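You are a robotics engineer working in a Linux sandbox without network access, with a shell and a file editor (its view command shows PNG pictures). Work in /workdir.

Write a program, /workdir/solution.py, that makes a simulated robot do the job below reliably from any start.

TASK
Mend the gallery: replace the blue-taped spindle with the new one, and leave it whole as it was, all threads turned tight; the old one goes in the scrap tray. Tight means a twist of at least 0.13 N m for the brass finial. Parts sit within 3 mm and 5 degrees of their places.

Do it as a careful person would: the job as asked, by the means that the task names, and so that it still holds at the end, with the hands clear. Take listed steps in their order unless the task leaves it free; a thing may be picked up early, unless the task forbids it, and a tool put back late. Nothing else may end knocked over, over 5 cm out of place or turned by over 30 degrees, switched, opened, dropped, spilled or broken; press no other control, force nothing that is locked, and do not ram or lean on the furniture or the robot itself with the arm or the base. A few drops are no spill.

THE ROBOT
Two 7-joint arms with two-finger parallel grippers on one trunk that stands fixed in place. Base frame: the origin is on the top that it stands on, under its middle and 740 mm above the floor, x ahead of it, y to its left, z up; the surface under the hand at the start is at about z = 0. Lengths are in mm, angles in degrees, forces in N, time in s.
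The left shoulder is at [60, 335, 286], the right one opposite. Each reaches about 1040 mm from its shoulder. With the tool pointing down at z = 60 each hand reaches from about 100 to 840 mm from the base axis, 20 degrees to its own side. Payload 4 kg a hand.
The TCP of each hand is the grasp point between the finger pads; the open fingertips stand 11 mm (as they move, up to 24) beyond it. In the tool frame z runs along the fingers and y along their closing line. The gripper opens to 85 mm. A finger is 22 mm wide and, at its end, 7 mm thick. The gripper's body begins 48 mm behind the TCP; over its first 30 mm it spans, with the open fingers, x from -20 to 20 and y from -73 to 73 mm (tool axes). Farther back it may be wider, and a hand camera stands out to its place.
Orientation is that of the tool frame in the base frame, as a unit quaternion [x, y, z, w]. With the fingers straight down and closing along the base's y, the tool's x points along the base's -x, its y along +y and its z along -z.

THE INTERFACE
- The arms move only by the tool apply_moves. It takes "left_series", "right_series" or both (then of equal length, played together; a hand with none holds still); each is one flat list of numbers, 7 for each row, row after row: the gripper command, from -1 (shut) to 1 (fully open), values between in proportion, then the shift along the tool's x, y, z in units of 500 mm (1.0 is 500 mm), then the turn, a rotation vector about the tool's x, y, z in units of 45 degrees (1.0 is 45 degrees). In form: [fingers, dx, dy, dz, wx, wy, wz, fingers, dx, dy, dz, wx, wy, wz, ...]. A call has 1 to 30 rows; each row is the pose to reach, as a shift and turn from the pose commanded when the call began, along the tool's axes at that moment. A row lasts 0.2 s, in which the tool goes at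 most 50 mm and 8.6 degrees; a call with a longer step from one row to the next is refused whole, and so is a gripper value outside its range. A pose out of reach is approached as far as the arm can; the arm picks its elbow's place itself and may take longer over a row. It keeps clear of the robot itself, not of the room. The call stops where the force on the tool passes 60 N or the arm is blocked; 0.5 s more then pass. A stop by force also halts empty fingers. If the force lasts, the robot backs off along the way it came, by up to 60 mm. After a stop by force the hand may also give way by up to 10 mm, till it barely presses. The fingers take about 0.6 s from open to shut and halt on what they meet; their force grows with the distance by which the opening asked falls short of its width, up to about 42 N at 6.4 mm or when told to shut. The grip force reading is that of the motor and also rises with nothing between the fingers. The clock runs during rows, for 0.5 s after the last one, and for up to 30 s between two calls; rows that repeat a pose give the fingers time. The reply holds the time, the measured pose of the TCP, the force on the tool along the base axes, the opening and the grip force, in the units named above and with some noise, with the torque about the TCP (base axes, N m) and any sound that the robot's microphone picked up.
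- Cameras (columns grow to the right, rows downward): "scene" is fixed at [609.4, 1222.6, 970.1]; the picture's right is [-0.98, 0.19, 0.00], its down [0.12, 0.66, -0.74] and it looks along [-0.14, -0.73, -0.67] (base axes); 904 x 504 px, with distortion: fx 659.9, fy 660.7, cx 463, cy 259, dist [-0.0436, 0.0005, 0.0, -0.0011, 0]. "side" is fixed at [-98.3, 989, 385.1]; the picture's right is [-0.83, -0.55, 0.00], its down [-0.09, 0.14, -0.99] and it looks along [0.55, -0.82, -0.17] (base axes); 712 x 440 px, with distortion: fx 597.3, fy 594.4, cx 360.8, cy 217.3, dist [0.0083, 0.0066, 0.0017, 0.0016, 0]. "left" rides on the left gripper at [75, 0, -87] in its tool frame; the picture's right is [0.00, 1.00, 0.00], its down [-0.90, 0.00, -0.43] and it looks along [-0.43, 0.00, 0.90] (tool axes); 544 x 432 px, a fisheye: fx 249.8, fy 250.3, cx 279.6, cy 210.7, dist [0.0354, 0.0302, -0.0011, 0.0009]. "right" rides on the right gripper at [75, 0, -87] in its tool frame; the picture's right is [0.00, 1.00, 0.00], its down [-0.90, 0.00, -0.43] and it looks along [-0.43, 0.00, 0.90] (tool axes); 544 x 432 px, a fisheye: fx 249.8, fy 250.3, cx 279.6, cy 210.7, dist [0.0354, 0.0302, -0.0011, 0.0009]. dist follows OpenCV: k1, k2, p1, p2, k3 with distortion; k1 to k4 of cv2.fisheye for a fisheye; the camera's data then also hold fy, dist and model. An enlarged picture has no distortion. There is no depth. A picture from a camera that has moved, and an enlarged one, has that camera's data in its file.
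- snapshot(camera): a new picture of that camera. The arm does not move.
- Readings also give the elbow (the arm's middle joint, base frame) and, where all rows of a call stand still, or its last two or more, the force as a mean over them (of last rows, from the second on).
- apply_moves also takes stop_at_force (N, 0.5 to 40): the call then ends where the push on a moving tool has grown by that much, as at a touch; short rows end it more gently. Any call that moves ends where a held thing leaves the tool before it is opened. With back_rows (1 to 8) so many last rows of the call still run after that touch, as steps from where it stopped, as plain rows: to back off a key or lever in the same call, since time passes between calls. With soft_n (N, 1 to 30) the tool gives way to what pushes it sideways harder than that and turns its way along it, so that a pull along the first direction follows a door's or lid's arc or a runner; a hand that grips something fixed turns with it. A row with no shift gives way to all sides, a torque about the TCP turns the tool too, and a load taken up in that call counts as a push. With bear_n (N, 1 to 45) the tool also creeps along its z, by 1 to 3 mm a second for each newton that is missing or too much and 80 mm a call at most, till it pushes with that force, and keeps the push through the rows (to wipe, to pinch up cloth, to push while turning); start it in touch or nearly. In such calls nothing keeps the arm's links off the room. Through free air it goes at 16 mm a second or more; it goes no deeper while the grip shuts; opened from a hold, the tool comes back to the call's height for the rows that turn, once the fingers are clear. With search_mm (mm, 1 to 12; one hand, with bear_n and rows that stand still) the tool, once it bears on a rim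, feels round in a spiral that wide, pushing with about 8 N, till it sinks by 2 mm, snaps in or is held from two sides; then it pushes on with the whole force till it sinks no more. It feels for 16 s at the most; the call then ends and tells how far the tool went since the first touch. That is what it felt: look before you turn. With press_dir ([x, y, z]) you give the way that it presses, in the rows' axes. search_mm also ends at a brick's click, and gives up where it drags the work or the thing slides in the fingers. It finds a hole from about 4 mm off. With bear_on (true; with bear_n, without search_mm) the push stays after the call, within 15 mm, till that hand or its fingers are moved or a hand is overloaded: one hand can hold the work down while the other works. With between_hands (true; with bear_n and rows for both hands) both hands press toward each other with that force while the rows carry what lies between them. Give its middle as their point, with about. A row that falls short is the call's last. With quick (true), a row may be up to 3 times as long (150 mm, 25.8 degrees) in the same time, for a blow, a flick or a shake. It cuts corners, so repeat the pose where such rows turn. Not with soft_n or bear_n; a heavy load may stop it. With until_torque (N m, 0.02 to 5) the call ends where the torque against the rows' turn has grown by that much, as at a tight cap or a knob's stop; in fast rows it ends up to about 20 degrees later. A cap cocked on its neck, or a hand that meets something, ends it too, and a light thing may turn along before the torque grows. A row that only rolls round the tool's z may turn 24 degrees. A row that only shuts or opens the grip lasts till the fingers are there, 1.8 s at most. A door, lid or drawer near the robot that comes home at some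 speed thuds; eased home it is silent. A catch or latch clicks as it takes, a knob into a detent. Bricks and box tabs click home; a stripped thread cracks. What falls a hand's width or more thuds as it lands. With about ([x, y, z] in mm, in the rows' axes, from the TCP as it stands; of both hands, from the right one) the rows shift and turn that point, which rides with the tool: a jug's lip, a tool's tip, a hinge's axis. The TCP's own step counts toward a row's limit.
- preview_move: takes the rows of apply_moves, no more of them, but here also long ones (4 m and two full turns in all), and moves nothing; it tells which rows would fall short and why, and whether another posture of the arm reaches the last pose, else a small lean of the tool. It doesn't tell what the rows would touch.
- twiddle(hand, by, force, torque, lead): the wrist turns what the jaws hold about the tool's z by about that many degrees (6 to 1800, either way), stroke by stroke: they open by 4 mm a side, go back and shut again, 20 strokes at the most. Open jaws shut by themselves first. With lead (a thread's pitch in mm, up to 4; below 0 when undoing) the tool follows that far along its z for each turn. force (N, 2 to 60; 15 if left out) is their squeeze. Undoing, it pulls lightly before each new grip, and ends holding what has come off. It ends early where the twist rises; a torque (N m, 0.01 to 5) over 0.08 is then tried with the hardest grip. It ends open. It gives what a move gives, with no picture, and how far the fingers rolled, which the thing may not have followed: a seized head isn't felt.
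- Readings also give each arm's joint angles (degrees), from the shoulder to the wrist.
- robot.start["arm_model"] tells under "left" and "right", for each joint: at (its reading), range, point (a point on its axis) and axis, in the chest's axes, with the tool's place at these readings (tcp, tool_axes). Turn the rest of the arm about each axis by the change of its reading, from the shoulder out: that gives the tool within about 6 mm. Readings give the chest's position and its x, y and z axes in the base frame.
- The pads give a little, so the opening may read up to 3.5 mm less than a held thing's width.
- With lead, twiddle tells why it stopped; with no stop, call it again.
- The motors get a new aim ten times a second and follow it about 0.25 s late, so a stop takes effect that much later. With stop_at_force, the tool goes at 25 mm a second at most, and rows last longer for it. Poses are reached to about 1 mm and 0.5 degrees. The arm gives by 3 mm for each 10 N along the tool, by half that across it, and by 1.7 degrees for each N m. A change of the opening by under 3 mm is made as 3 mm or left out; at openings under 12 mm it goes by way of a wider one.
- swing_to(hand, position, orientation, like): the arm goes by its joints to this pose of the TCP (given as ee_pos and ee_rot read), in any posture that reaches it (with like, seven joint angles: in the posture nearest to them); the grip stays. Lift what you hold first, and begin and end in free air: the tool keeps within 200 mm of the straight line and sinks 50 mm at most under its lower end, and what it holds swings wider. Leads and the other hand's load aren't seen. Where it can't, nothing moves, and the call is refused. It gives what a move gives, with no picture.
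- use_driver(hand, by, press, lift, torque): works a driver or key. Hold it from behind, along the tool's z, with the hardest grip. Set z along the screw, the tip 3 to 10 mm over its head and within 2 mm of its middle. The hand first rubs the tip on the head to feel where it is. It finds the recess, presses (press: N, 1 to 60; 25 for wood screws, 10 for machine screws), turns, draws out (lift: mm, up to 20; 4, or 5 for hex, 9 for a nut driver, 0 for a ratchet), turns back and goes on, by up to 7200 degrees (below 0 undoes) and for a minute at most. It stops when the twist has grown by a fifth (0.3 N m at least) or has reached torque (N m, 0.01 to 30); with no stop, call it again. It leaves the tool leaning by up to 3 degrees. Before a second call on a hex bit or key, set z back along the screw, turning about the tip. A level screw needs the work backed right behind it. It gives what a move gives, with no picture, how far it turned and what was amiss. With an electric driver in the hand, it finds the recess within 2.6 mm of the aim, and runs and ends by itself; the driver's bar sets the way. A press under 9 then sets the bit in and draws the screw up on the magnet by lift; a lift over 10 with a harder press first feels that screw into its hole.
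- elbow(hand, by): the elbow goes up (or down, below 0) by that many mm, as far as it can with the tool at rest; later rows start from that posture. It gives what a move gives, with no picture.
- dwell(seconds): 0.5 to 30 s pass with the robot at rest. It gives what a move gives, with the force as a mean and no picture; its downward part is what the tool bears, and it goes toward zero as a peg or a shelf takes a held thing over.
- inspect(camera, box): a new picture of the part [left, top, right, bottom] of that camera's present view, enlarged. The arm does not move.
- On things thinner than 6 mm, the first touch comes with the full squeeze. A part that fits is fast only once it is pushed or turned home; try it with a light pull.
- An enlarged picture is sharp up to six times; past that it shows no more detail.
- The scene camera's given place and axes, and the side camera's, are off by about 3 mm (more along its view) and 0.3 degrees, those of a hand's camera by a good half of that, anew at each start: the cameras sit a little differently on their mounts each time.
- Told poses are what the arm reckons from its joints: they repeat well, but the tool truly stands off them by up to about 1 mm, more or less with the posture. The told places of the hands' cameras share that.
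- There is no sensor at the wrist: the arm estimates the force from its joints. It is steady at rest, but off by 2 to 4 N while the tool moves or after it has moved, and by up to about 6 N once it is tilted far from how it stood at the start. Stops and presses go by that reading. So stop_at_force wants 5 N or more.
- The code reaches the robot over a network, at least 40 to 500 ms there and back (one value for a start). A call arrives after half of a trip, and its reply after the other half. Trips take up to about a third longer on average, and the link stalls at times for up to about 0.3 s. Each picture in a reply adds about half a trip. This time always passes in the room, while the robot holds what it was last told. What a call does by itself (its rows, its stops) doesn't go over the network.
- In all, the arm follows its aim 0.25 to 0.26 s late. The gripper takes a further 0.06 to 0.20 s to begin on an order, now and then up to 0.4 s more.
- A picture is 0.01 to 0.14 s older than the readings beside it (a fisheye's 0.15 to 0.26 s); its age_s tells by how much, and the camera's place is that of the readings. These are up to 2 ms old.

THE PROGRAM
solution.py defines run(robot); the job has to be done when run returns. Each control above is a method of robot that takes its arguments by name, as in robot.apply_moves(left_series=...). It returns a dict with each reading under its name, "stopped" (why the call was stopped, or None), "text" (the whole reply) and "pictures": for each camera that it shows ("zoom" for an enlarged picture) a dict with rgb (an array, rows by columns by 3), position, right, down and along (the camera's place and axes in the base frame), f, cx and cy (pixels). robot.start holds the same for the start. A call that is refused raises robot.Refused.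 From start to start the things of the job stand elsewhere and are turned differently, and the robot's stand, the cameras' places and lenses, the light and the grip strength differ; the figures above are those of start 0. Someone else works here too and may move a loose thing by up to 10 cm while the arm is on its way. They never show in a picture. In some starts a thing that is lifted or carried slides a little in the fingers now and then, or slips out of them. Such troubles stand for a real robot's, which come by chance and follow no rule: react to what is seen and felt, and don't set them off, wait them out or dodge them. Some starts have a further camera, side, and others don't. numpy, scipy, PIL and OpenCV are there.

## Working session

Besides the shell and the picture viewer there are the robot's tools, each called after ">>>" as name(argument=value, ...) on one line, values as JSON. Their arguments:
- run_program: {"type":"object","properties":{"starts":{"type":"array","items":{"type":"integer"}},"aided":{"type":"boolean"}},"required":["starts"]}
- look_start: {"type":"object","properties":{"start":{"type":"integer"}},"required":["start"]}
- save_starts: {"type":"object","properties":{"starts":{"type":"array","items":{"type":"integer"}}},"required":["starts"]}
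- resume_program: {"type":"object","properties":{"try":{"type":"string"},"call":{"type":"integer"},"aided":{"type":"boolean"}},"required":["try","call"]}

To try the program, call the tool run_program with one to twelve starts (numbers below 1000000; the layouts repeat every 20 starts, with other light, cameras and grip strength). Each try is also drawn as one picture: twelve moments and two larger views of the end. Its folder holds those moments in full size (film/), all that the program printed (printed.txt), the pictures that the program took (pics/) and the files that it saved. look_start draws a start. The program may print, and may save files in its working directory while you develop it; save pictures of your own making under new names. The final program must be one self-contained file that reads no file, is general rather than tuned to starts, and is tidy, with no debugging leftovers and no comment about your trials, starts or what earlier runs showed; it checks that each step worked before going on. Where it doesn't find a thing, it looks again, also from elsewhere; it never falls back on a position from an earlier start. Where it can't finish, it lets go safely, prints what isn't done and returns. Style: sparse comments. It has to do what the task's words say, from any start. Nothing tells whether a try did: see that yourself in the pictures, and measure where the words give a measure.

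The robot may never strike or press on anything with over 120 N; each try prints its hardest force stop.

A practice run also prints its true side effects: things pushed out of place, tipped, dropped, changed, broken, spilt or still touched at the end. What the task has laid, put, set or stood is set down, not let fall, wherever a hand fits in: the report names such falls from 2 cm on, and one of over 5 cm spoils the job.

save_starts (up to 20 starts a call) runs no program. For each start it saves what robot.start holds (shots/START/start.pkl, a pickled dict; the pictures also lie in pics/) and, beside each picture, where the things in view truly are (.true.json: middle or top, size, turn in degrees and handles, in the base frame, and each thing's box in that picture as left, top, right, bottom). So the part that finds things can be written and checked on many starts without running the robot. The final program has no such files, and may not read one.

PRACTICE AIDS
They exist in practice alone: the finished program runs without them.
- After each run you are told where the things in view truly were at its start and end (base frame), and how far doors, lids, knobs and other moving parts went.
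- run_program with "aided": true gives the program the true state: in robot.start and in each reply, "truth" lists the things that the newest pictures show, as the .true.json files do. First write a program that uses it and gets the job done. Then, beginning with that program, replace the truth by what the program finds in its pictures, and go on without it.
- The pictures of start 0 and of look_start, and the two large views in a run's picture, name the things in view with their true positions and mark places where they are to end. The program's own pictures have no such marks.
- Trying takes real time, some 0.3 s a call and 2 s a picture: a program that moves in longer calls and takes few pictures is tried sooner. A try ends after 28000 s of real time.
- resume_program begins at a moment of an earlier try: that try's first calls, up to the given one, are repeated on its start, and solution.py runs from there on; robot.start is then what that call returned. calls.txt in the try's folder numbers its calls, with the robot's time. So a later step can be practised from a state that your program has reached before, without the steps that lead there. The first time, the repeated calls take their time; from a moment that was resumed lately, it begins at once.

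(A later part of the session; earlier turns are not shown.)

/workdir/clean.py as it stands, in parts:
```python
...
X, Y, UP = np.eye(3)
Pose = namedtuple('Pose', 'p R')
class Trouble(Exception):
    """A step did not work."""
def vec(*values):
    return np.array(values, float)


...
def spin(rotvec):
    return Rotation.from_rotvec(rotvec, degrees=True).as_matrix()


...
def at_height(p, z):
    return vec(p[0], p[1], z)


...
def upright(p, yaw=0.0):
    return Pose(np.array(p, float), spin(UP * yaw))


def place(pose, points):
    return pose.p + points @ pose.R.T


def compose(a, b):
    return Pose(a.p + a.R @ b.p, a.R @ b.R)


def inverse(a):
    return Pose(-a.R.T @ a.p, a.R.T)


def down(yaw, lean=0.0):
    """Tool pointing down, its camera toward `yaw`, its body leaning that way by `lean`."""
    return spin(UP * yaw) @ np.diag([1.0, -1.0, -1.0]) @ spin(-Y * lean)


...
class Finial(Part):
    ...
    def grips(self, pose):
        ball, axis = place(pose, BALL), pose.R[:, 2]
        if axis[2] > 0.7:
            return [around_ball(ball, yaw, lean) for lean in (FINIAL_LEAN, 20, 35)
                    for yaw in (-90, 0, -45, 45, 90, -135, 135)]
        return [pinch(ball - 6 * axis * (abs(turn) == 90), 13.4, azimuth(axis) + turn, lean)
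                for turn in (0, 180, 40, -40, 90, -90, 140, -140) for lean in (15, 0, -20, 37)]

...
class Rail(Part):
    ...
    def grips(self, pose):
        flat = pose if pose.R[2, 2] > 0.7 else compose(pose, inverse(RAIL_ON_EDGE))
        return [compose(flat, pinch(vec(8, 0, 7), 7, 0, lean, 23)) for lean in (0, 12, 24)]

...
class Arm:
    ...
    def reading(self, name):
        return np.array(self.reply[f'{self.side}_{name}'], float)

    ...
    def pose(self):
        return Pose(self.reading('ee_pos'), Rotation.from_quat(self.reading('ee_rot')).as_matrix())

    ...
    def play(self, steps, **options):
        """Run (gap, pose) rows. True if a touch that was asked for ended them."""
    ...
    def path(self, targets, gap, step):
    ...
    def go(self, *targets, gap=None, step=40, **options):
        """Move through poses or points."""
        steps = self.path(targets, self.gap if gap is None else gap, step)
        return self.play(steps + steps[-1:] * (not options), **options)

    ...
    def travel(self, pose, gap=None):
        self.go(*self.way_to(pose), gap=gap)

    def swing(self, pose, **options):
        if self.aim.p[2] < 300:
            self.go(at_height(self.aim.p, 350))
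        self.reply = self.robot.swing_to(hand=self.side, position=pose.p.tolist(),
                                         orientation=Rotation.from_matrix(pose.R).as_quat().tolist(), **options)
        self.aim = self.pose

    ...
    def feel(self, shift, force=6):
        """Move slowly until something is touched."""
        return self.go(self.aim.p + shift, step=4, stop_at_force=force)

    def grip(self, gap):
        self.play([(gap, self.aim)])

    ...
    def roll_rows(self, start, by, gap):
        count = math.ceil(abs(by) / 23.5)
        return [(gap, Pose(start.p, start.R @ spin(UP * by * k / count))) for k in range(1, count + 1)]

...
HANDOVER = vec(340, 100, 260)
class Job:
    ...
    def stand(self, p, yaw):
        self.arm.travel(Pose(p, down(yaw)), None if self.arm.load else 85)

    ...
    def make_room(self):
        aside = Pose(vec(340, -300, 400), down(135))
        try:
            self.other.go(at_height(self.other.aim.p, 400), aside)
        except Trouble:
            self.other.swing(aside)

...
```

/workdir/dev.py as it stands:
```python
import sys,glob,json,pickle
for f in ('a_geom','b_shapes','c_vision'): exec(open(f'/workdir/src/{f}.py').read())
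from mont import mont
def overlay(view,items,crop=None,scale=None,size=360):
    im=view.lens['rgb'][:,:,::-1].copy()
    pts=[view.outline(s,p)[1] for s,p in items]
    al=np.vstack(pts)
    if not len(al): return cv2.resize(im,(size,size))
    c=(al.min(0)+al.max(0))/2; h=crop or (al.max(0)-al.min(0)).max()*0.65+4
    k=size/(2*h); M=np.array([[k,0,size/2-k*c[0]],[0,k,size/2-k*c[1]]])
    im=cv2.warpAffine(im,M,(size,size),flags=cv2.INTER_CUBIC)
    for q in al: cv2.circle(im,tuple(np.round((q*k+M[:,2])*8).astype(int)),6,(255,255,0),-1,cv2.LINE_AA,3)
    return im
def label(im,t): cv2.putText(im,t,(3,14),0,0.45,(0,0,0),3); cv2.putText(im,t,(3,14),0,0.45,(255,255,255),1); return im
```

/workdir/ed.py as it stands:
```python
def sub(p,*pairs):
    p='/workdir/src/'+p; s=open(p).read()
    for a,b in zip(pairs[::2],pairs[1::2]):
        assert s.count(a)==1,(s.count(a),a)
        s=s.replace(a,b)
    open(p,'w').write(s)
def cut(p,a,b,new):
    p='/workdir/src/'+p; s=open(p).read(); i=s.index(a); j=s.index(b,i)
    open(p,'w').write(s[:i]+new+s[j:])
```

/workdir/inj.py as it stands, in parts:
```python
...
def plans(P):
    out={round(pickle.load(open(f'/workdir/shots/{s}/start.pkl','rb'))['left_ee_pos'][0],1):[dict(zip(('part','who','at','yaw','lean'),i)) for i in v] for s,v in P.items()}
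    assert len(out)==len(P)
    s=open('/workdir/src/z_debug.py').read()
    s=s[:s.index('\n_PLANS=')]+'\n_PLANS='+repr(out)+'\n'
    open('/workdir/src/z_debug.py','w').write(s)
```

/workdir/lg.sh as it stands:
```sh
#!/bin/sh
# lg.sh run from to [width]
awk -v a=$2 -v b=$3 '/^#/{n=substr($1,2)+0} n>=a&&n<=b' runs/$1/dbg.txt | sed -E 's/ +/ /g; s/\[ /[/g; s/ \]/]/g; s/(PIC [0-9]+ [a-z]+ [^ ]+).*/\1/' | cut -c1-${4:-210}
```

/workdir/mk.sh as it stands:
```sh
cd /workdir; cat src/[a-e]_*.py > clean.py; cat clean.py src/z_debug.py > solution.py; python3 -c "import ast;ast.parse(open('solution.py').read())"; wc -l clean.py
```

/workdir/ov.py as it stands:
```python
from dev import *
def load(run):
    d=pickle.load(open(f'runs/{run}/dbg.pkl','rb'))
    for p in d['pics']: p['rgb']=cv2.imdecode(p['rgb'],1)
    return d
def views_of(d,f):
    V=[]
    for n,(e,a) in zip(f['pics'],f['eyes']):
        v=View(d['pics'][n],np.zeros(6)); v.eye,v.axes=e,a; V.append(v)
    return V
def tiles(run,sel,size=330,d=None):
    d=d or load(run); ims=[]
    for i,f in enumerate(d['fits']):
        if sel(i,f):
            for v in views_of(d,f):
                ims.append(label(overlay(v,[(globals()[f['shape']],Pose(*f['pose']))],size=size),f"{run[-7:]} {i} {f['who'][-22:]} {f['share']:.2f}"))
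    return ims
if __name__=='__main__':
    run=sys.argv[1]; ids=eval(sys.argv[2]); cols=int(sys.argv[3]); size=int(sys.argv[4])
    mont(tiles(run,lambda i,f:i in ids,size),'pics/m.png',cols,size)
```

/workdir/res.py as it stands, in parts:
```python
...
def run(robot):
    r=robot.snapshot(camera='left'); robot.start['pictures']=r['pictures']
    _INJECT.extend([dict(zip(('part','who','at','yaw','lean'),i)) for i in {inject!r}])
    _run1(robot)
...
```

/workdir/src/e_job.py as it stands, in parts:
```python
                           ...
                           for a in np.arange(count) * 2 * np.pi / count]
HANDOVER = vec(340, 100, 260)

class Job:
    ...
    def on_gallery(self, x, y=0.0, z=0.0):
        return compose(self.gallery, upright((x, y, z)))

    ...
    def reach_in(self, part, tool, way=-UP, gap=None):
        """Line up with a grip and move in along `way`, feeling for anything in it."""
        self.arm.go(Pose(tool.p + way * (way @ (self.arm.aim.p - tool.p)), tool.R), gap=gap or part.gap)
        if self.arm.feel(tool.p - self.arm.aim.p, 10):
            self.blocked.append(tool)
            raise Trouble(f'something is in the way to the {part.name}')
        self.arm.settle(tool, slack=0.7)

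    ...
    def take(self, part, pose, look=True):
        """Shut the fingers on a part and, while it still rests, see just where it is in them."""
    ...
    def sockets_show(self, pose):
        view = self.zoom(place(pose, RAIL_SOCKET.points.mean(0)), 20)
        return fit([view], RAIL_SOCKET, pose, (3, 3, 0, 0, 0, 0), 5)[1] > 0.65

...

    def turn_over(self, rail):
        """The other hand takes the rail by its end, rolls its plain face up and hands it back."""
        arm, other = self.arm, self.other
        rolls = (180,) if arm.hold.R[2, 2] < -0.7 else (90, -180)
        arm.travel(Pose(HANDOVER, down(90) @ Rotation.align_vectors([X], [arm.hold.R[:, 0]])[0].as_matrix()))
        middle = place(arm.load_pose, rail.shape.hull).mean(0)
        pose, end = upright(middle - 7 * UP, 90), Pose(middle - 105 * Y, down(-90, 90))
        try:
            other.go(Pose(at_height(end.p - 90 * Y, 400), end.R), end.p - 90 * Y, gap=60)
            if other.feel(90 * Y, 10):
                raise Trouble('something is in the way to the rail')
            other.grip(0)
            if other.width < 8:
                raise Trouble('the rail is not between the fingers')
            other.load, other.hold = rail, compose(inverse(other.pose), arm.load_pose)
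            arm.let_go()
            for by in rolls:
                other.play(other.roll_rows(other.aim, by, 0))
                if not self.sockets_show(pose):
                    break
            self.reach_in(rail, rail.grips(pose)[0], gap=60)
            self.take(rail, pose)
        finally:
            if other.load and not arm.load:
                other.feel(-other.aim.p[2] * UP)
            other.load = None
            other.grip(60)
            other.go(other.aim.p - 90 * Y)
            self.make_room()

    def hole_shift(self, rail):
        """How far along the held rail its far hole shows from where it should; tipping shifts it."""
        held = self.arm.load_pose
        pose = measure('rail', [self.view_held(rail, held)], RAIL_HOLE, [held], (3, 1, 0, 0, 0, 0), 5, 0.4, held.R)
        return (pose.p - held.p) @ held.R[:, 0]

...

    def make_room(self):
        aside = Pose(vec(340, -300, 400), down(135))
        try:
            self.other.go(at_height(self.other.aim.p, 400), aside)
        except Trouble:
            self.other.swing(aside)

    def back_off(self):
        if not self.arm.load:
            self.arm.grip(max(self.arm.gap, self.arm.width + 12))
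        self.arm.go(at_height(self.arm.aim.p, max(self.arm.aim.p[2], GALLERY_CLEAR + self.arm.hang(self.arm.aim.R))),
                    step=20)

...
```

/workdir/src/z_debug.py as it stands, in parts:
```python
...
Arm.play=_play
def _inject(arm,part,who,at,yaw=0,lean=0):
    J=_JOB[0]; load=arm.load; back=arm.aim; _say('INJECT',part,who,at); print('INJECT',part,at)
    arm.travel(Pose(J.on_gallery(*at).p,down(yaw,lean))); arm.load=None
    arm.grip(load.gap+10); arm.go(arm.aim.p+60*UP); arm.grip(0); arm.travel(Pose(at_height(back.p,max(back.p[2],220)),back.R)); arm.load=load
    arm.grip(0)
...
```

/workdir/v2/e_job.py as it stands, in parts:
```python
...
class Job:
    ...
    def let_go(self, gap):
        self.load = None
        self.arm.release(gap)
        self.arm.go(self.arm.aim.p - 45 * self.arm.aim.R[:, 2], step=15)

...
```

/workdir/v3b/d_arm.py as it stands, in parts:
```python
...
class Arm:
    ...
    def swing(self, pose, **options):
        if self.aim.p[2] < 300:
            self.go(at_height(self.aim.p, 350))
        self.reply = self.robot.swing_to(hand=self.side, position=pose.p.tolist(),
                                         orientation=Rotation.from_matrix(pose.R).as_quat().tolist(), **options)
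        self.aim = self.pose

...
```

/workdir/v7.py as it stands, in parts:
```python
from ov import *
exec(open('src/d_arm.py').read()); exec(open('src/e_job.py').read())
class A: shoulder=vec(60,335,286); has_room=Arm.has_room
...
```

>>> resume_program(try="025_start2", call=212)

```text
start 2: the program ran to its end; ended at 783 s after 144 calls; force stops 0; side effects: star broad was pushed out of place; picture: runs/030_start2/film.png
truly, at the start (base frame, mm): spindle middle [366.0, 440.0, 76.0], turned -180.0 degrees; spindle middle [322.0, 440.0, 76.0], turned -180.0 degrees; spindle middle [399.0, 353.0, 67.0], turned 148.0 degrees; spindle middle [234.0, 440.0, 76.0], turned -180.0 degrees; top rail middle [300.0, 440.0, 128.0], turned 180.0 degrees; brass finial middle [412.0, 440.0, 155.0], turned -180.0 degrees; brass finial middle [188.0, 440.0, 155.0], turned -180.0 degrees; blue-taped spindle middle [278.0, 440.0, 76.0], turned -180.0 degrees; scrap tray top [619.0, 380.0, 4.0], turned -176.0 degrees; parquetry leaflet middle [589.0, 60.0, 133.0], turned -90.0 degrees; broad diamond middle [420.0, 80.0, 10.0], turned -99.0 degrees; broad diamond middle [325.0, 128.0, 10.0], turned -86.0 degrees; broad diamond middle [230.0, 80.0, 10.0], turned -82.0 degrees; ten-sided frame middle [285.0, -100.0, 12.0], turned -90.0 degrees; broad diamond middle [420.0, 175.0, 10.0], turned -83.0 degrees; gallery base middle [300.0, 440.0, 77.0], turned -180.0 degrees
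truly, at the end (base frame, mm): spindle middle [367.0, 441.0, 76.0], turned -180.0 degrees; spindle middle [323.0, 441.0, 76.0], turned 180.0 degrees; spindle middle [399.0, 353.0, 67.0], turned 148.0 degrees; spindle middle [235.0, 441.0, 76.0], turned -179.0 degrees; top rail middle [301.0, 441.0, 128.0], turned -180.0 degrees; brass finial middle [514.0, 325.0, 13.0], turned -89.0 degrees; brass finial middle [269.0, 39.0, 13.0], turned -146.0 degrees; blue-taped spindle middle [279.0, 441.0, 76.0], turned -180.0 degrees; scrap tray top [619.0, 380.0, 4.0], turned -176.0 degrees; spindle block middle [399.0, 353.0, 11.0], turned 148.0 degrees; gallery base middle [301.0, 441.0, 77.0], turned -180.0 degrees; broad diamond middle [420.0, 175.0, 10.0], turned -83.0 degrees; slim diamond middle [325.0, -328.0, 10.0], turned -86.0 degrees; broad diamond middle [230.0, 175.0, 10.0], turned -96.0 degrees; slim diamond middle [420.0, -280.0, 10.0], turned -99.0 degrees; drawer back middle [395.0, -515.0, 68.0], turned 0.0 degrees
FAILED measure_posts | the post is not where it should be | t 524.2 #4
FAILED bring rail | the rail is not where it should be | t 633.5 #58
FAILED see_rail_home rail | the rail is not where it should be | t 661.3 #73
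FAILED bring rail | the rail slipped out of the fingers | t 702.1 #96
FAILED see_rail_home rail | the rail is not where it should be | t 712.9 #102
```

```bash
cd /workdir && ./lg.sh 030_start2 0 144 140 | grep -v "PIC\|settle\|search_bench \[" | awk '!/FIT/ || /share (0\.[5-9]|1)/' | cut -c1-140 | head -70
```

```text
#1 522.1 measure_posts [309.2 439.5 224.3] e [0.3 -0.6 -0.7] yaw 0.1 [-0.3 0.2] F [0.6, -0.2, 1.4] Mz -0.07 w 85.3 0.1 j [-29 2 -5 122 1 57 
#3 523.2 back_off/grip [309.3 439.7 224.5] e [0.4 -0.4 -0.5] yaw 0.2 [-0.2 0.2] F [0.4, -0.5, 1.3] Mz -0.07 w 85.3 0.1 j [-29 2 -5 122 0 57 
#4 524.2 back_off [309.3 439.6 224.4] e [0.4 -0.5 -0.6] yaw 0.2 [-0.2 0.2] F [0.5, 0.0, 1.2] Mz -0.07 w 85.3 0.1 j [-29 2 -5 122 0 57 23] 
FAILED measure_posts | the post is not where it should be | t 524.2 #4
#25 567.0 search_bench/straighten/swing [178.2 564.8 350.3] e [0.2 -1.2 0.3] yaw -17.2 [0. 0.2] F [0.7, -0.6, -0.5] Mz -0.01 w 85.3 0.1 j [-
#26 SWING 571.2 [6.5, 2.3, 7.9, 95.2, -0.2, 82.7, 1.4] None
#39 600.4 lift_rail/reserve_spot [279.3 350.5 259.7] e [-1.8 0.4 -0.3] yaw 0.1 [0.3 -0.1] F [0.5, -1.9, 0.1] Mz -0.07 w 85.3 0.1 j [68 -22 5
 FIT 10 lift_rail/reserve_spot/choose_spot/spare_in SPINDLE [399.54 354.05 14.] d [-0.46 0.05 0.] rot [0. 0. 0.] share 0.79
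#41 603.1 lift_rail/measure_on_posts [300.4 439.6 259.7] e [-0.5 -0.5 -0.3] yaw -56.7 [0.1 -0.3] F [0.5, -0.4, -1.3] Mz -0.05 w 85.3 0.0 j [
#43 608.1 lift_rail/measure_on_posts [300.9 440. 259.7] e [-0. -0.1 -0.3] yaw 103.4 [0. 0.] F [0.5, -1.4, -1.3] Mz -0.15 w 85.3 0.0 j [40 -8
 FIT 11 lift_rail/measure_on_posts RAIL [301.53 440.89 120.22] d [0.59 0.77 -0.78] rot [0. -0.37 -0.22] share 0.83
#45 612.8 lift_rail/reach_in [309.3 440.6 259.6] e [-0.2 -0.3 -0.4] yaw -0.1 [0.3 -0.1] F [-0.1, 0.0, -1.5] Mz -0.11 w 46.4 0.0 j [71 -24 73
#46 619.5 lift_rail/reach_in/feel [309.2 440.8 143.5] e [-0.3 -0.1 0.3] yaw -0.1 [0.2 -0.2] F [0.0, -2.5, 0.3] Mz -0.02 w 46.4 0.1 j [94 -27
#48 621.7 lift_rail/take/grip [309.2 440.8 143.4] e [-0.3 -0.1 0.2] yaw -0.1 [0.2 -0.2] F [-0.5, -2.0, 0.7] Mz -0.06 w 30.0 25.2 j [94 -27 1
#49 623.9 lift_rail/draw_out/feel [308.3 440.9 175.3] e [-1.2 0. 0.1] yaw 0.0 [0.1 -0.1] F [0.4, -0.9, -3.2] Mz -0.13 w 30.0 25.3 j [86 -25 
#51 626.1 fit_rail [308. 349.6 191.9] e [-0.9 -0.5 -0.2] yaw 0.0 [-0.1 -0.3] F [-0.4, -1.1, -1.0] Mz -0.13 w 30.0 25.0 j [91 -14 87 131 17 5
 FIT 17 fit_rail/check_load RAIL_FRONT [296.31 349.46 169.4] d [-3.88 -0.17 0.63] rot [0. 0.52 0.09] share 0.62
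 FIT 18 fit_rail/check_load RAIL_FRONT [296.3 349.46 169.51] d [-2.3 -0.17 0.15] rot [0. -3.4 0.11] share 0.62
 FIT 19 fit_rail/check_load RAIL_FRONT [296.32 349.46 169.31] d [-5.51 -0.17 1.03] rot [0. 4.46 0.07] share 0.62
 FIT 20 fit_rail/check_load RAIL_FRONT [296.28 349.47 169.69] d [-0.02 -0.17 -0.78] rot [0. -9.28 0.14] share 0.62
 MOVED True [-7.8 -0.2 23.1] slant 0.4 hold [-11.6 0. 22.5]
#53 628.0 fit_rail [311.2 440.6 191.7] e [-1.2 0.4 0.1] yaw 0.1 [0.3 -0.5] F [-0.6, -1.8, -3.0] Mz -0.02 w 30.0 24.6 j [83 -21 92 127 26 54 
#58 633.5 back_off [312.1 440.7 214.8] e [-0.3 0.5 0.2] yaw 0.0 [0.5 -0.3] F [2.3, 0.5, -3.9] Mz -0.15 w 30.0 25.1 j [77 -20 86 125 23 59 -4
FAILED bring rail | the rail is not where it should be | t 633.5 #58
#60 636.6 park/hover [311.9 284.7 67.8] e [-0.7 -0.5 0.1] yaw -0.1 [0.6 -0.2] F [0.1, -0.6, -0.5] Mz -0.01 w 30.0 24.7 j [44 26 44 142 -46 2
 FIT 24 park/check_load RAIL_FRONT [299.77 285.14 43.73] d [-0.71 0.52 -1.42] rot [-0. -0.79 -0.11] share 0.61
 FIT 25 park/check_load RAIL_FRONT [299.75 285.15 43.88] d [0.82 0.52 -2.13] rot [-0.01 -4.69 -0.1] share 0.60
 FIT 26 park/check_load RAIL_FRONT [297.5 285.15 43.65] d [-4.59 0.53 -0.76] rot [0. 3.2 -0.12] share 0.61
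 FIT 27 park/check_load RAIL_FRONT [299.71 285.17 44.14] d [2.99 0.52 -3.34] rot [-0.03 -10.52 -0.09] share 0.59
 MOVED True [-11.6 0. 22.5] slant -0.4 hold [-12.4 -0.5 23.9]
#62 638.0 park [312.4 284.6 67.4] e [-0.2 -0.6 -0.3] yaw -0.1 [-0.2 -0.1] F [-0.7, -0.4, -0.5] Mz -0.08 w 30.0 24.5 j [44 27 45 141 -45 27 4
#63 641.2 park/set_down/feel [312.4 285.8 23.9] e [-0.2 0.6 -0.] yaw -0.1 [-0.1 -0.1] F [-0.6, 0.4, 1.5] Mz 0.07 w 30.0 24.3 j [32 34 30 143
#64 642.4 park/set_down/let_go/grip [313. 285. 23.7] e [0.4 -0.2 -0.2] yaw -0.1 [-0.1 -0.1] F [0.2, -0.9, -0.5] Mz 0.09 w 46.4 0.1 j [32 34 
#65 643.9 park/set_down/let_go [312.4 284.8 69.5] e [-0.6 -0.4 0.6] yaw -0.1 [-0.1 -0.2] F [1.0, -1.8, -0.6] Mz -0.04 w 46.4 0.0 j [45 27 46
#66 646.6 straighten/swing [312. 285.7 349.6] e [-1. 0.5 -0.4] yaw 0.0 [-0.3 -0.2] F [2.5, 0.4, -1.1] Mz -0.08 w 46.4 0.1 j [79 -17 52 107 1
#67 SWING 651.0 [-1.3, 2.3, -0.1, 95.1, 0.0, 82.5, 1.1] None
#68 653.2 see_rail_home/measure_on_posts [300.1 439.8 260.1] e [-0.8 -0.3 0.1] yaw -56.8 [-0. -0.3] F [1.5, -2.7, -0.2] Mz -0.03 w 85.3 0.0 
#70 658.2 see_rail_home/measure_on_posts [300.5 439.9 259.6] e [-0.4 -0.2 -0.4] yaw 103.1 [0.1 0.1] F [0.6, -1.2, 0.1] Mz -0.14 w 85.3 0.0 j
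#72 660.3 back_off/grip [300.5 439.8 259.6] e [-0.4 -0.3 -0.4] yaw 103.1 [0.1 0.1] F [0.6, -1.0, -0.1] Mz -0.13 w 85.3 0.0 j [-18 -3 7 119 0
#73 661.3 back_off [300.5 439.9 259.6] e [-0.4 -0.2 -0.4] yaw 103.1 [0.1 0.1] F [0.3, -1.2, -0.1] Mz -0.14 w 85.3 0.0 j [-18 -3 7 119 0 64 -
FAILED see_rail_home rail | the rail is not where it should be | t 661.3 #73
#74 664.7 measure_posts [308.2 440.3 225.] e [-0.7 0.2 0.] yaw -0.2 [0.1 -0.1] F [0.6, -0.2, -1.0] Mz -0.07 w 85.3 0.1 j [-16 1 8 122 0 57 2
 FIT 34 measure_posts POST [188.89 440.09 121.] d [-0.04 0.12 0.] rot [0. 0. 0.] share 0.98
 FIT 35 measure_posts POST [412.99 440.23 121.] d [0.05 -0.02 0.] rot [0. 0. 0.] share 0.88
 FIT 36 search_bench/pose_at_rest RAIL [305.18 286.21 0.] d [1.18 -1.79 0.] rot [0. 0. -0.16] share 0.89
 FIT 38 search_bench/pose_at_rest RAIL [305.08 286.27 -0.04] d [-0.1 0.06 -0.04] rot [-0.47 -0.26 -0.01] share 0.88
 FIT 39 pick_up/spare_in SPINDLE [398.87 353.93 14.] d [-1.13 -0.07 0.] rot [0. 0. 0.] share 0.86
#86 PREVIEW every row is in reach
#87 684.7 pick_up/reach_in [313. 286.3 214.6] e [-0.2 0.1 -0.4] yaw -0.5 [-0.1 -0.1] F [0.8, -1.0, -0.5] Mz -0.13 w 46.4 0.0 j [4 0 -5 125 0
#89 695.5 pick_up/reach_in/feel [312.6 286.1 22.6] e [-0.6 -0.1 -0.4] yaw -0.3 [-0.2 -0.2] F [1.4, 0.0, 0.9] Mz -0.05 w 46.4 0.0 j [8 32 -2 
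#91 697.8 pick_up/take/grip [312.7 286.8 24.] e [-0.5 0.6 1.] yaw -0.2 [-0. -0.1] F [1.9, -0.4, 2.6] Mz -0.03 w 30.0 25.1 j [8 31 -1 142 4 7
 FIT 40 pick_up/take RAIL_FRONT [305.43 286.94 0.] d [0.24 0.73 0.] rot [0. 0. -0.44] share 0.54
#94 699.5 fit_rail [312.7 286.3 157.4] e [0. 0. 0.] yaw -0.2 [0.2 -0.1] F [2.2, -0.8, -1.3] Mz -0.14 w 0.0 19.9 j [5 7 -5 132 1 41 -10] stop
#95 700.7 back_off/grip [312.8 286.4 157.3] e [0.1 0.1 -0.1] yaw -0.2 [0.1 -0.1] F [2.6, -1.3, -0.6] Mz -0.11 w 12.0 0.1 j [5 7 -5 132 1 41 
#96 702.1 back_off [312.3 286.4 214.6] e [-0.4 0.1 0.5] yaw -0.2 [0.2 -0.1] F [0.0, -2.5, -0.5] Mz -0.01 w 12.0 0.0 j [4 0 -5 126 0 54 -9] 
FAILED bring rail | the rail slipped out of the fingers | t 702.1 #96
#97 704.8 see_rail_home/measure_on_posts [300.7 440.1 261.] e [-0.3 -0.1 1.] yaw -56.7 [-0.2 0.1] F [0.7, 0.8, -1.1] Mz 0.0 w 85.3 0.0 j [42
#99 709.8 see_rail_home/measure_on_posts [301. 440.5 260.6] e [0. 0.3 0.6] yaw 103.2 [0.3 -0.1] F [0.2, 0.0, -1.9] Mz -0.1 w 85.3 0.1 j [18 
#101 711.9 back_off/grip [301.1 440.5 260.6] e [0.1 0.3 0.6] yaw 103.2 [0.3 -0.1] F [0.3, -0.2, -1.8] Mz -0.09 w 85.3 0.0 j [18 -5 40 119 3 
#102 712.9 back_off [301.1 440.5 260.6] e [0.1 0.3 0.6] yaw 103.2 [0.3 -0.1] F [0.3, -0.1, -1.9] Mz -0.1 w 85.3 0.0 j [18 -5 40 119 3 64 -82
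FAILED see_rail_home rail | the rail is not where it should be | t 712.9 #102
#103 716.3 measure_posts [308.8 440.5 225.] e [-0.2 0.3 0.] yaw -0.1 [-0.3 0.2] F [1.0, -1.8, 0.1] Mz 0.01 w 85.3 0.2 j [18 0 43 123 0 57 25
 FIT 47 measure_posts POST [188.88 440.04 121.] d [-0.11 -0.06 0.] rot [0. 0. 0.] share 0.98
 FIT 48 measure_posts POST [413.15 440.37 121.] d [0.16 0.14 0.] rot [0. 0. 0.] share 0.86
#106 718.4 straighten/swing [308.6 440. 350.9] e [-0.4 -0.2 0.9] yaw 0.0 [-0.2 0.2] F [0.0, -1.4, -1.6] Mz -0.05 w 85.3 0.1 j [20 -8 37 104 
#107 SWING 720.8 [10.0, 2.1, 11.5, 95.4, -0.4, 82.6, 1.7] None
 FIT 49 search_bench/pose_at_rest RAIL [294.3 280.54 0.] d [0.3 -1.46 0.] rot [0. 0. 0.86] share 0.90
 FIT 51 search_bench/pose_at_rest RAIL [294.51 280.55 -0.24] d [0.22 0.01 -0.24] rot [-0.32 -0.15 -0.] share 0.90
 FIT 52 pick_up/spare_in SPINDLE [399.33 353.44 14.] d [-0.67 -0.56 0.] rot [0. 0. 0.] share 0.82
#117 PREVIEW every row is in reach
```

```bash
cd /workdir && ./lg.sh 030_start2 118 144 150 | grep "FIT\|MOVED" | head -20; python3 ov.py 030_start2 "[17,21,24,40,53,55]" 3 400
```

```text
 FIT 53 pick_up/take RAIL_FRONT [294.92 281.15 0.] d [0.62 0.61 0.] rot [0. 0. 0.46] share 1.00
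 FIT 54 fit_rail/right_way_up/sockets_show RAIL_SOCKET [294.92 281.15 0.] d [-0. 0. 0.] rot [0. 0. 0.] share 0.00
 FIT 55 fit_rail/check_load RAIL_FRONT [301.14 350.41 167.97] d [0.03 0.07 -1.2] rot [-0.01 -0.41 -0.02] share 1.00
 FIT 56 fit_rail/check_load RAIL_FRONT [301.14 350.41 168.05] d [1.68 0.06 -1.72] rot [-0.03 -4.35 -0.01] share 1.00
 FIT 57 fit_rail/check_load RAIL_FRONT [301.15 350.42 167.81] d [-1.65 0.08 -0.87] rot [0. 3.47 -0.03] share 1.00
 FIT 58 fit_rail/check_load RAIL_FRONT [301.12 350.39 168.27] d [4.07 0.02 -2.61] rot [-0.05 -10.18 0.02] share 0.99
 FIT 59 fit_rail/check_load RAIL_FRONT [298.35 350.71 170.94] d [-7.05 0.38 2.75] rot [0.02 3.37 -0.15] share 0.23
 MOVED False [-8.1 -0.3 23.9] slant 0.5 hold [-8.1 -0.3 23.9]
 FIT 60 fit_rail/hole_shift RAIL_HOLE [300.89 440. 148.67] d [-0.42 -0.03 -0.] rot [0. 0. 0.] share 1.00
 FIT 61 fit_rail/hole_shift RAIL_HOLE [301.09 439.91 137.77] d [-0.32 -0.02 -0.] rot [0. 0. 0.] share 0.97
 FIT 62 see_rail_home/measure_on_posts RAIL [300.76 440.73 120.47] d [-0.38 0.53 -0.53] rot [0. -0.26 -0.05] share 0.86
 FIT 63 see_rail_home/measure_on_posts RAIL [300.77 439.11 119.57] d [-0.38 -1.1 -9.43] rot [0. -0.35 0.05] share 0.00
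 FIT 64 see_rail_home/measure_on_posts RAIL [291.19 434.82 141.53] d [-9.96 -5.38 -2.47] rot [0. -0.34 -0.01] share 0.27
 FIT 65 see_rail_home/measure_on_posts RAIL [301.09 440.83 127.] d [-0.05 0.63 -7.] rot [0. -1.36 -0.04] share 0.32
 FIT 66 see_rail_home/measure_on_posts RAIL [305.57 439.52 135.07] d [4.43 -0.68 1.07] rot [-0. 1.92 0.71] share 0.31
```

View /workdir/pics/m.png

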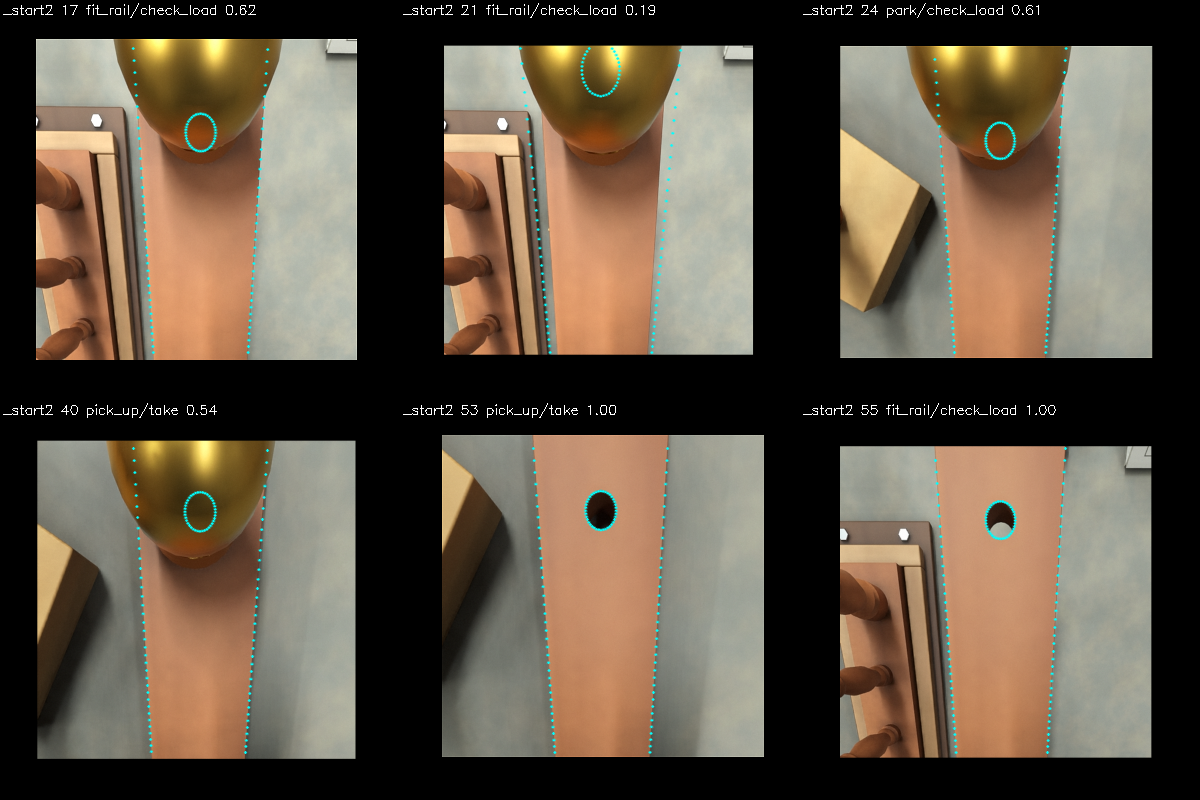

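```bash
cd /workdir && cp clean.py solution.py && cat >> solution.py <<'E'
def run(robot):
    J=Job(robot); o=J.other
    def T(n): print(n,o.pose.p,o.reading('joint angles'),o.reading('elbow'),(o.pose.p-o.aim.p).round(1))
    J.make_room(); T('aside')
    J.stand(HANDOVER,90); print(J.arm.reading('joint angles'))
    middle=HANDOVER+vec(0,-8,-16)
    for name,R in (('cam up',down(-90,90)),('cam -x',down(-90,90)@spin(UP*-90)),('cam +x',down(-90,90)@spin(UP*90)),('cam down',down(90,-90))):
        try:
            end=Pose(middle-105*Y,R)
            o.go(Pose(at_height(end.p-90*Y,400),R),end.p-90*Y,gap=60); T(name+str(R[:,0].round()))
            o.go(end); T(' in')
            o.go(end.p-90*Y); J.make_room(); T(' aside')
        except Exception as e: print(name,e); T(' fail'); J.make_room()
E
```

```text
(no output)
```

>>> resume_program(try="025_start2", call=0)

```text
refused: call: 1 to 646 in that try
```

```bash
cd /workdir && sed -i 's/^    J=Job(robot); o=J.other/    robot.start["pictures"]=robot.snapshot(camera="left")["pictures"]; J=Job(robot); o=J.other/' solution.py && tail -14 solution.py | head -3
```

```text
    job.withdraw()
def run(robot):
    robot.start["pictures"]=robot.snapshot(camera="left")["pictures"]; J=Job(robot); o=J.other
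```

>>> resume_program(try="025_start2", call=1)

```text
start 2: the program ran to its end; ended at 61 s after 17 calls; force stops 0; side effects: none; picture: runs/031_start2/film.png
truly, at the start (base frame, mm): spindle middle [366.0, 440.0, 76.0], turned -180.0 degrees; spindle middle [322.0, 440.0, 76.0], turned -180.0 degrees; spindle middle [399.0, 353.0, 67.0], turned 148.0 degrees; spindle middle [234.0, 440.0, 76.0], turned -180.0 degrees; top rail middle [300.0, 440.0, 128.0], turned 180.0 degrees; brass finial middle [412.0, 440.0, 155.0], turned -180.0 degrees; brass finial middle [188.0, 440.0, 155.0], turned -180.0 degrees; blue-taped spindle middle [278.0, 440.0, 76.0], turned -180.0 degrees; scrap tray top [619.0, 380.0, 4.0], turned -176.0 degrees; parquetry leaflet middle [589.0, 60.0, 133.0], turned -90.0 degrees; broad diamond middle [420.0, 80.0, 10.0], turned -99.0 degrees; broad diamond middle [325.0, 128.0, 10.0], turned -86.0 degrees; broad diamond middle [230.0, 80.0, 10.0], turned -82.0 degrees; ten-sided frame middle [285.0, -100.0, 12.0], turned -90.0 degrees; broad diamond middle [420.0, 175.0, 10.0], turned -83.0 degrees; gallery base middle [300.0, 440.0, 77.0], turned -180.0 degrees
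truly, at the end (base frame, mm): spindle middle [366.0, 440.0, 76.0], turned -180.0 degrees; spindle middle [322.0, 440.0, 76.0], turned -180.0 degrees; spindle middle [399.0, 353.0, 67.0], turned 148.0 degrees; spindle middle [234.0, 440.0, 76.0], turned -180.0 degrees; top rail middle [300.0, 440.0, 128.0], turned 180.0 degrees; brass finial middle [412.0, 440.0, 155.0], turned -180.0 degrees; brass finial middle [188.0, 440.0, 155.0], turned -180.0 degrees; blue-taped spindle middle [278.0, 440.0, 76.0], turned -180.0 degrees; scrap tray top [619.0, 380.0, 4.0], turned -176.0 degrees; broad diamond middle [325.0, 128.0, 10.0], turned -86.0 degrees; broad diamond middle [420.0, 80.0, 10.0], turned -99.0 degrees; broad diamond middle [420.0, 175.0, 10.0], turned -83.0 degrees; broad diamond middle [230.0, 80.0, 10.0], turned -82.0 degrees; broad diamond middle [230.0, 175.0, 10.0], turned -96.0 degrees; parquetry leaflet middle [589.0, 60.0, 133.0], turned -90.0 degrees; ten-sided frame middle [285.0, -100.0, 12.0], turned -90.0 degrees
aside [ 340.  -299.7  400.5] [ 23.7  -5.1  15.7  94.1   1.5  90.8 127. ] [  28.9 -349.8  705. ] [0.  0.3 0.5]
[  24.5   11.5  -17.7  103.4    3.9   65.8 -133.4]
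cam up a pose is out of reach
 fail [ 340.3 -222.9  400.5] [ 54.7  23.4  38.5  74.1   4.2 117.5  33.8] [ 164.  -195.1  670.1] [0. 0. 0.]
cam -x[ 1.  0. -0.] [ 339.9 -103.5  243.5] [-28.5  51.9 -15.8 135.2 -72.3  76.5  92.1] [ 347.  -492.9  546.9] [-0.1 -0.5 -0.5]
 in [339.7 -12.6 243.1] [-15.7  53.8 -22.9 137.1 -91.1  71.7  98.8] [ 384.1 -427.   536. ] [-0.3  0.4 -0.9]
 aside [ 339.7 -300.   399.9] [-28.7  -4.6 -30.9  93.1  -2.2  90.6 132.7] [  24.2 -318.   705. ] [-0.3  0.  -0.1]
cam +x a pose is out of reach
 fail [ 339.9 -199.   399.8] [-106.8  -41.2 -108.1   70.     2.6  117.6  -23.9] [128.  -56.3 599.1] [0. 0. 0.]
cam down[0. 0. 1.] [ 339.3 -102.6  244.1] [-63.7 100.6 -85.2 133.9  21.1  20.2  79.3] [ 233.9 -706.9  214. ] [-0.7  0.4  0.1]
 in [339.7 -13.4 243.9] [-45.8  97.6 -82.1 136.   23.2  -0.5  77.9] [ 343.9 -637.   237.1] [-0.3 -0.4 -0.1]
 aside [ 340.1 -300.2  399.9] [ -58.8   37.9 -119.3   92.2   33.6  105.7   78.6] [ 178.9 -554.9  621.2] [ 0.1 -0.2 -0.1]
```

```bash
cd /workdir && python3 - <<'E'
import pickle,numpy as np,json,glob
from scipy.spatial.transform import Rotation as Ro
S=pickle.load(open('shots/2/start.pkl','rb')); m=S['arm_model']['right']; c=np.array(S['chest position'])
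def fk(q):
    R=np.eye(3);t=np.zeros(3)
    for a,p,ax,qq in zip(m['at'],m['point'],m['axis'],q):
        r=Ro.from_rotvec(np.array(ax)*(qq-a),degrees=True).as_matrix(); p=np.array(p)
        t=t+R@(p-r@p); R=R@r
    return c+R@np.array(m['tcp'])+t
a=np.array([23.7,-5.1,15.7,94.1,1.5,90.8,127])
for b in ([-28,47,-16,132,-72,80,92],[-28,47,-16,132,-72,80,2]):
    print([fk(a+(np.array(b)-a)*s).round().tolist() for s in np.linspace(0,1,6)])
seen={}
for f in glob.glob('shots/*/pics/*.true.json'):
    T=json.load(open(f)); T=T if isinstance(T,list) else T.get('things',[])
    for t in T:
        p=t.get('centre') or t.get('middle') or t.get('top')
        if p and p[1]<-100 and p[2]>30: seen.setdefault(t['name'],[]).append(p+list(t.get('size',[0,0,0])))
for k,v in seen.items(): v=np.array(v); print(k,v.min(0),v.max(0))
E
```

```text
[[340.0, -300.0, 400.0], [315.0, -239.0, 322.0], [291.0, -184.0, 274.0], [287.0, -136.0, 258.0], [311.0, -107.0, 262.0], [358.0, -106.0, 270.0]]
[[340.0, -300.0, 400.0], [315.0, -239.0, 322.0], [291.0, -184.0, 274.0], [287.0, -136.0, 258.0], [311.0, -107.0, 262.0], [358.0, -106.0, 270.0]]
```

```bash
cd /workdir && python3 - <<'E'
import json,glob,numpy as np
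f=glob.glob('shots/2/**/*.true.json',recursive=True); print(f[:2])
seen={}
for f in glob.glob('shots/**/*.true.json',recursive=True):
    T=json.load(open(f))
    if isinstance(T,dict): T=[v for v in T.values() if isinstance(v,list)][0]
    for t in T:
        p=t.get('centre') or t.get('middle') or t.get('top')
        if p and p[1]<-100 and p[2]>30: seen.setdefault(t['name'],[]).append(list(p)+list(t.get('size',[0,0,0])))
for k,v in seen.items(): v=np.array(v); print(k,v.min(0),v.max(0))
print(str(json.load(open(f)))[:300])
E
python3 - <<'E'
import sys; sys.path.insert(0,'/workdir')
from ed import *
cut('e_job.py',"    def turn_over(","    def hole_shift(",'''    def take_end(self, rail, roll):
        """The other hand comes in on the level and takes the held rail by its end."""
        end = Pose(place(self.arm.load_pose, vec(-105, 0, 7)), down(-90, 90) @ spin(UP * roll))
        self.other.swing(Pose(end.p - 90 * Y, end.R), like=[-28, 47, -16, 132, -72, 80, -roll])
        self.other.go(Pose(end.p - 90 * Y, end.R), gap=60)
        if self.other.feel(90 * Y, 10):
            raise Trouble('something is in the way to the rail')
        self.other.grip(0)
        if self.other.width < 8:
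            raise Trouble('the rail is not between the fingers')
        self.other.load, self.other.hold = rail, compose(inverse(self.other.pose), self.arm.load_pose)

    def turn_over(self, rail):
        """The other hand rolls the rail's plain face up and hands it back."""
        arm, other = self.arm, self.other
        rolls = (180,) if arm.hold.R[2, 2] < -0.7 else (90, -180)
        arm.travel(Pose(HANDOVER, down(90) @ Rotation.align_vectors([X], [arm.hold.R[:, 0]])[0].as_matrix()))
        pose = upright(place(arm.load_pose, 7 * UP) - 7 * UP, 90)
        try:
            self.take_end(rail, 90 - rolls[0])
            arm.let_go()
            for by in rolls:
                other.play(other.roll_rows(other.aim, by, 0))
                if not self.sockets_show(pose):
                    break
            self.reach_in(rail, rail.grips(pose)[0], gap=60)
            self.take(rail, pose, look=False)
        finally:
            if other.load and not arm.load:
                other.feel(-other.aim.p[2] * UP)
            other.load = None
            other.grip(60)
            other.go(other.aim.p - 90 * other.aim.R[:, 2])
            self.make_room()

''')
cut('e_job.py',"    def make_room(","    def back_off(",'''    def make_room(self):
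        self.other.swing(Pose(vec(340, -300, 400), down(135)), like=[24, -5, 16, 94, 0, 91, 127])

''')
sub('e_job.py',"vec(340, 100, 260)","vec(340, 100, 280)")
sub('z_debug.py',"def _inject(arm,part,who,at,yaw=0,lean=0):","def _inject(arm,part,who,at,yaw=0,lean=0,roll=0):",
"arm.travel(Pose(J.on_gallery(*at).p,down(yaw,lean))); arm.load=None","arm.travel(Pose(J.on_gallery(*at).p,down(yaw,lean)@spin(X*roll))); arm.load=None",
"arm.grip(load.gap+10); arm.go(arm.aim.p+60*UP)","arm.grip(load.gap+10); arm.go(arm.aim.p-60*arm.aim.R[:,2])")
E
sed -i "s/'yaw','lean'/'yaw','lean','roll'/" inj.py res.py
python3 -c "
from inj import plans
plans({13:[('rail','fit_rail',(0,-170,100),0,0,-80)],6:[('rail','park',(0,-170,130),0,0,85)],7:[('rail','fit_rail',(4,3,175),1,0,0)]})"; sh mk.sh
```

```text
['shots/2/pics/000_side.true.json', 'shots/2/pics/000_scene.true.json']
{'time_s': 0.0, 'things': [{'name': 'spindle', 'centre': [416.0, 290.0, 76.0], 'size': [16.0, 16.0, 106.0], 'yaw': -180.0, 'tilt': 0, 'foot_top_z': [23.0, 129.0], 'box': [131, 168, 153, 188]}, {'name': 'spindle', 'centre': [372.0, 290.0, 76.0], 'size': [16.0, 16.0, 106.0], 'yaw': -180.0, 'tilt': 0, 
1441 clean.py
```

```bash
cd /workdir && python3 - <<'E'
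from ed import *
sub('d_arm.py',"        if self.aim.p[2] < 300:\n","        if self.aim.p[2] < 345:\n")
E
sh mk.sh
```

```text
1441 clean.py
```

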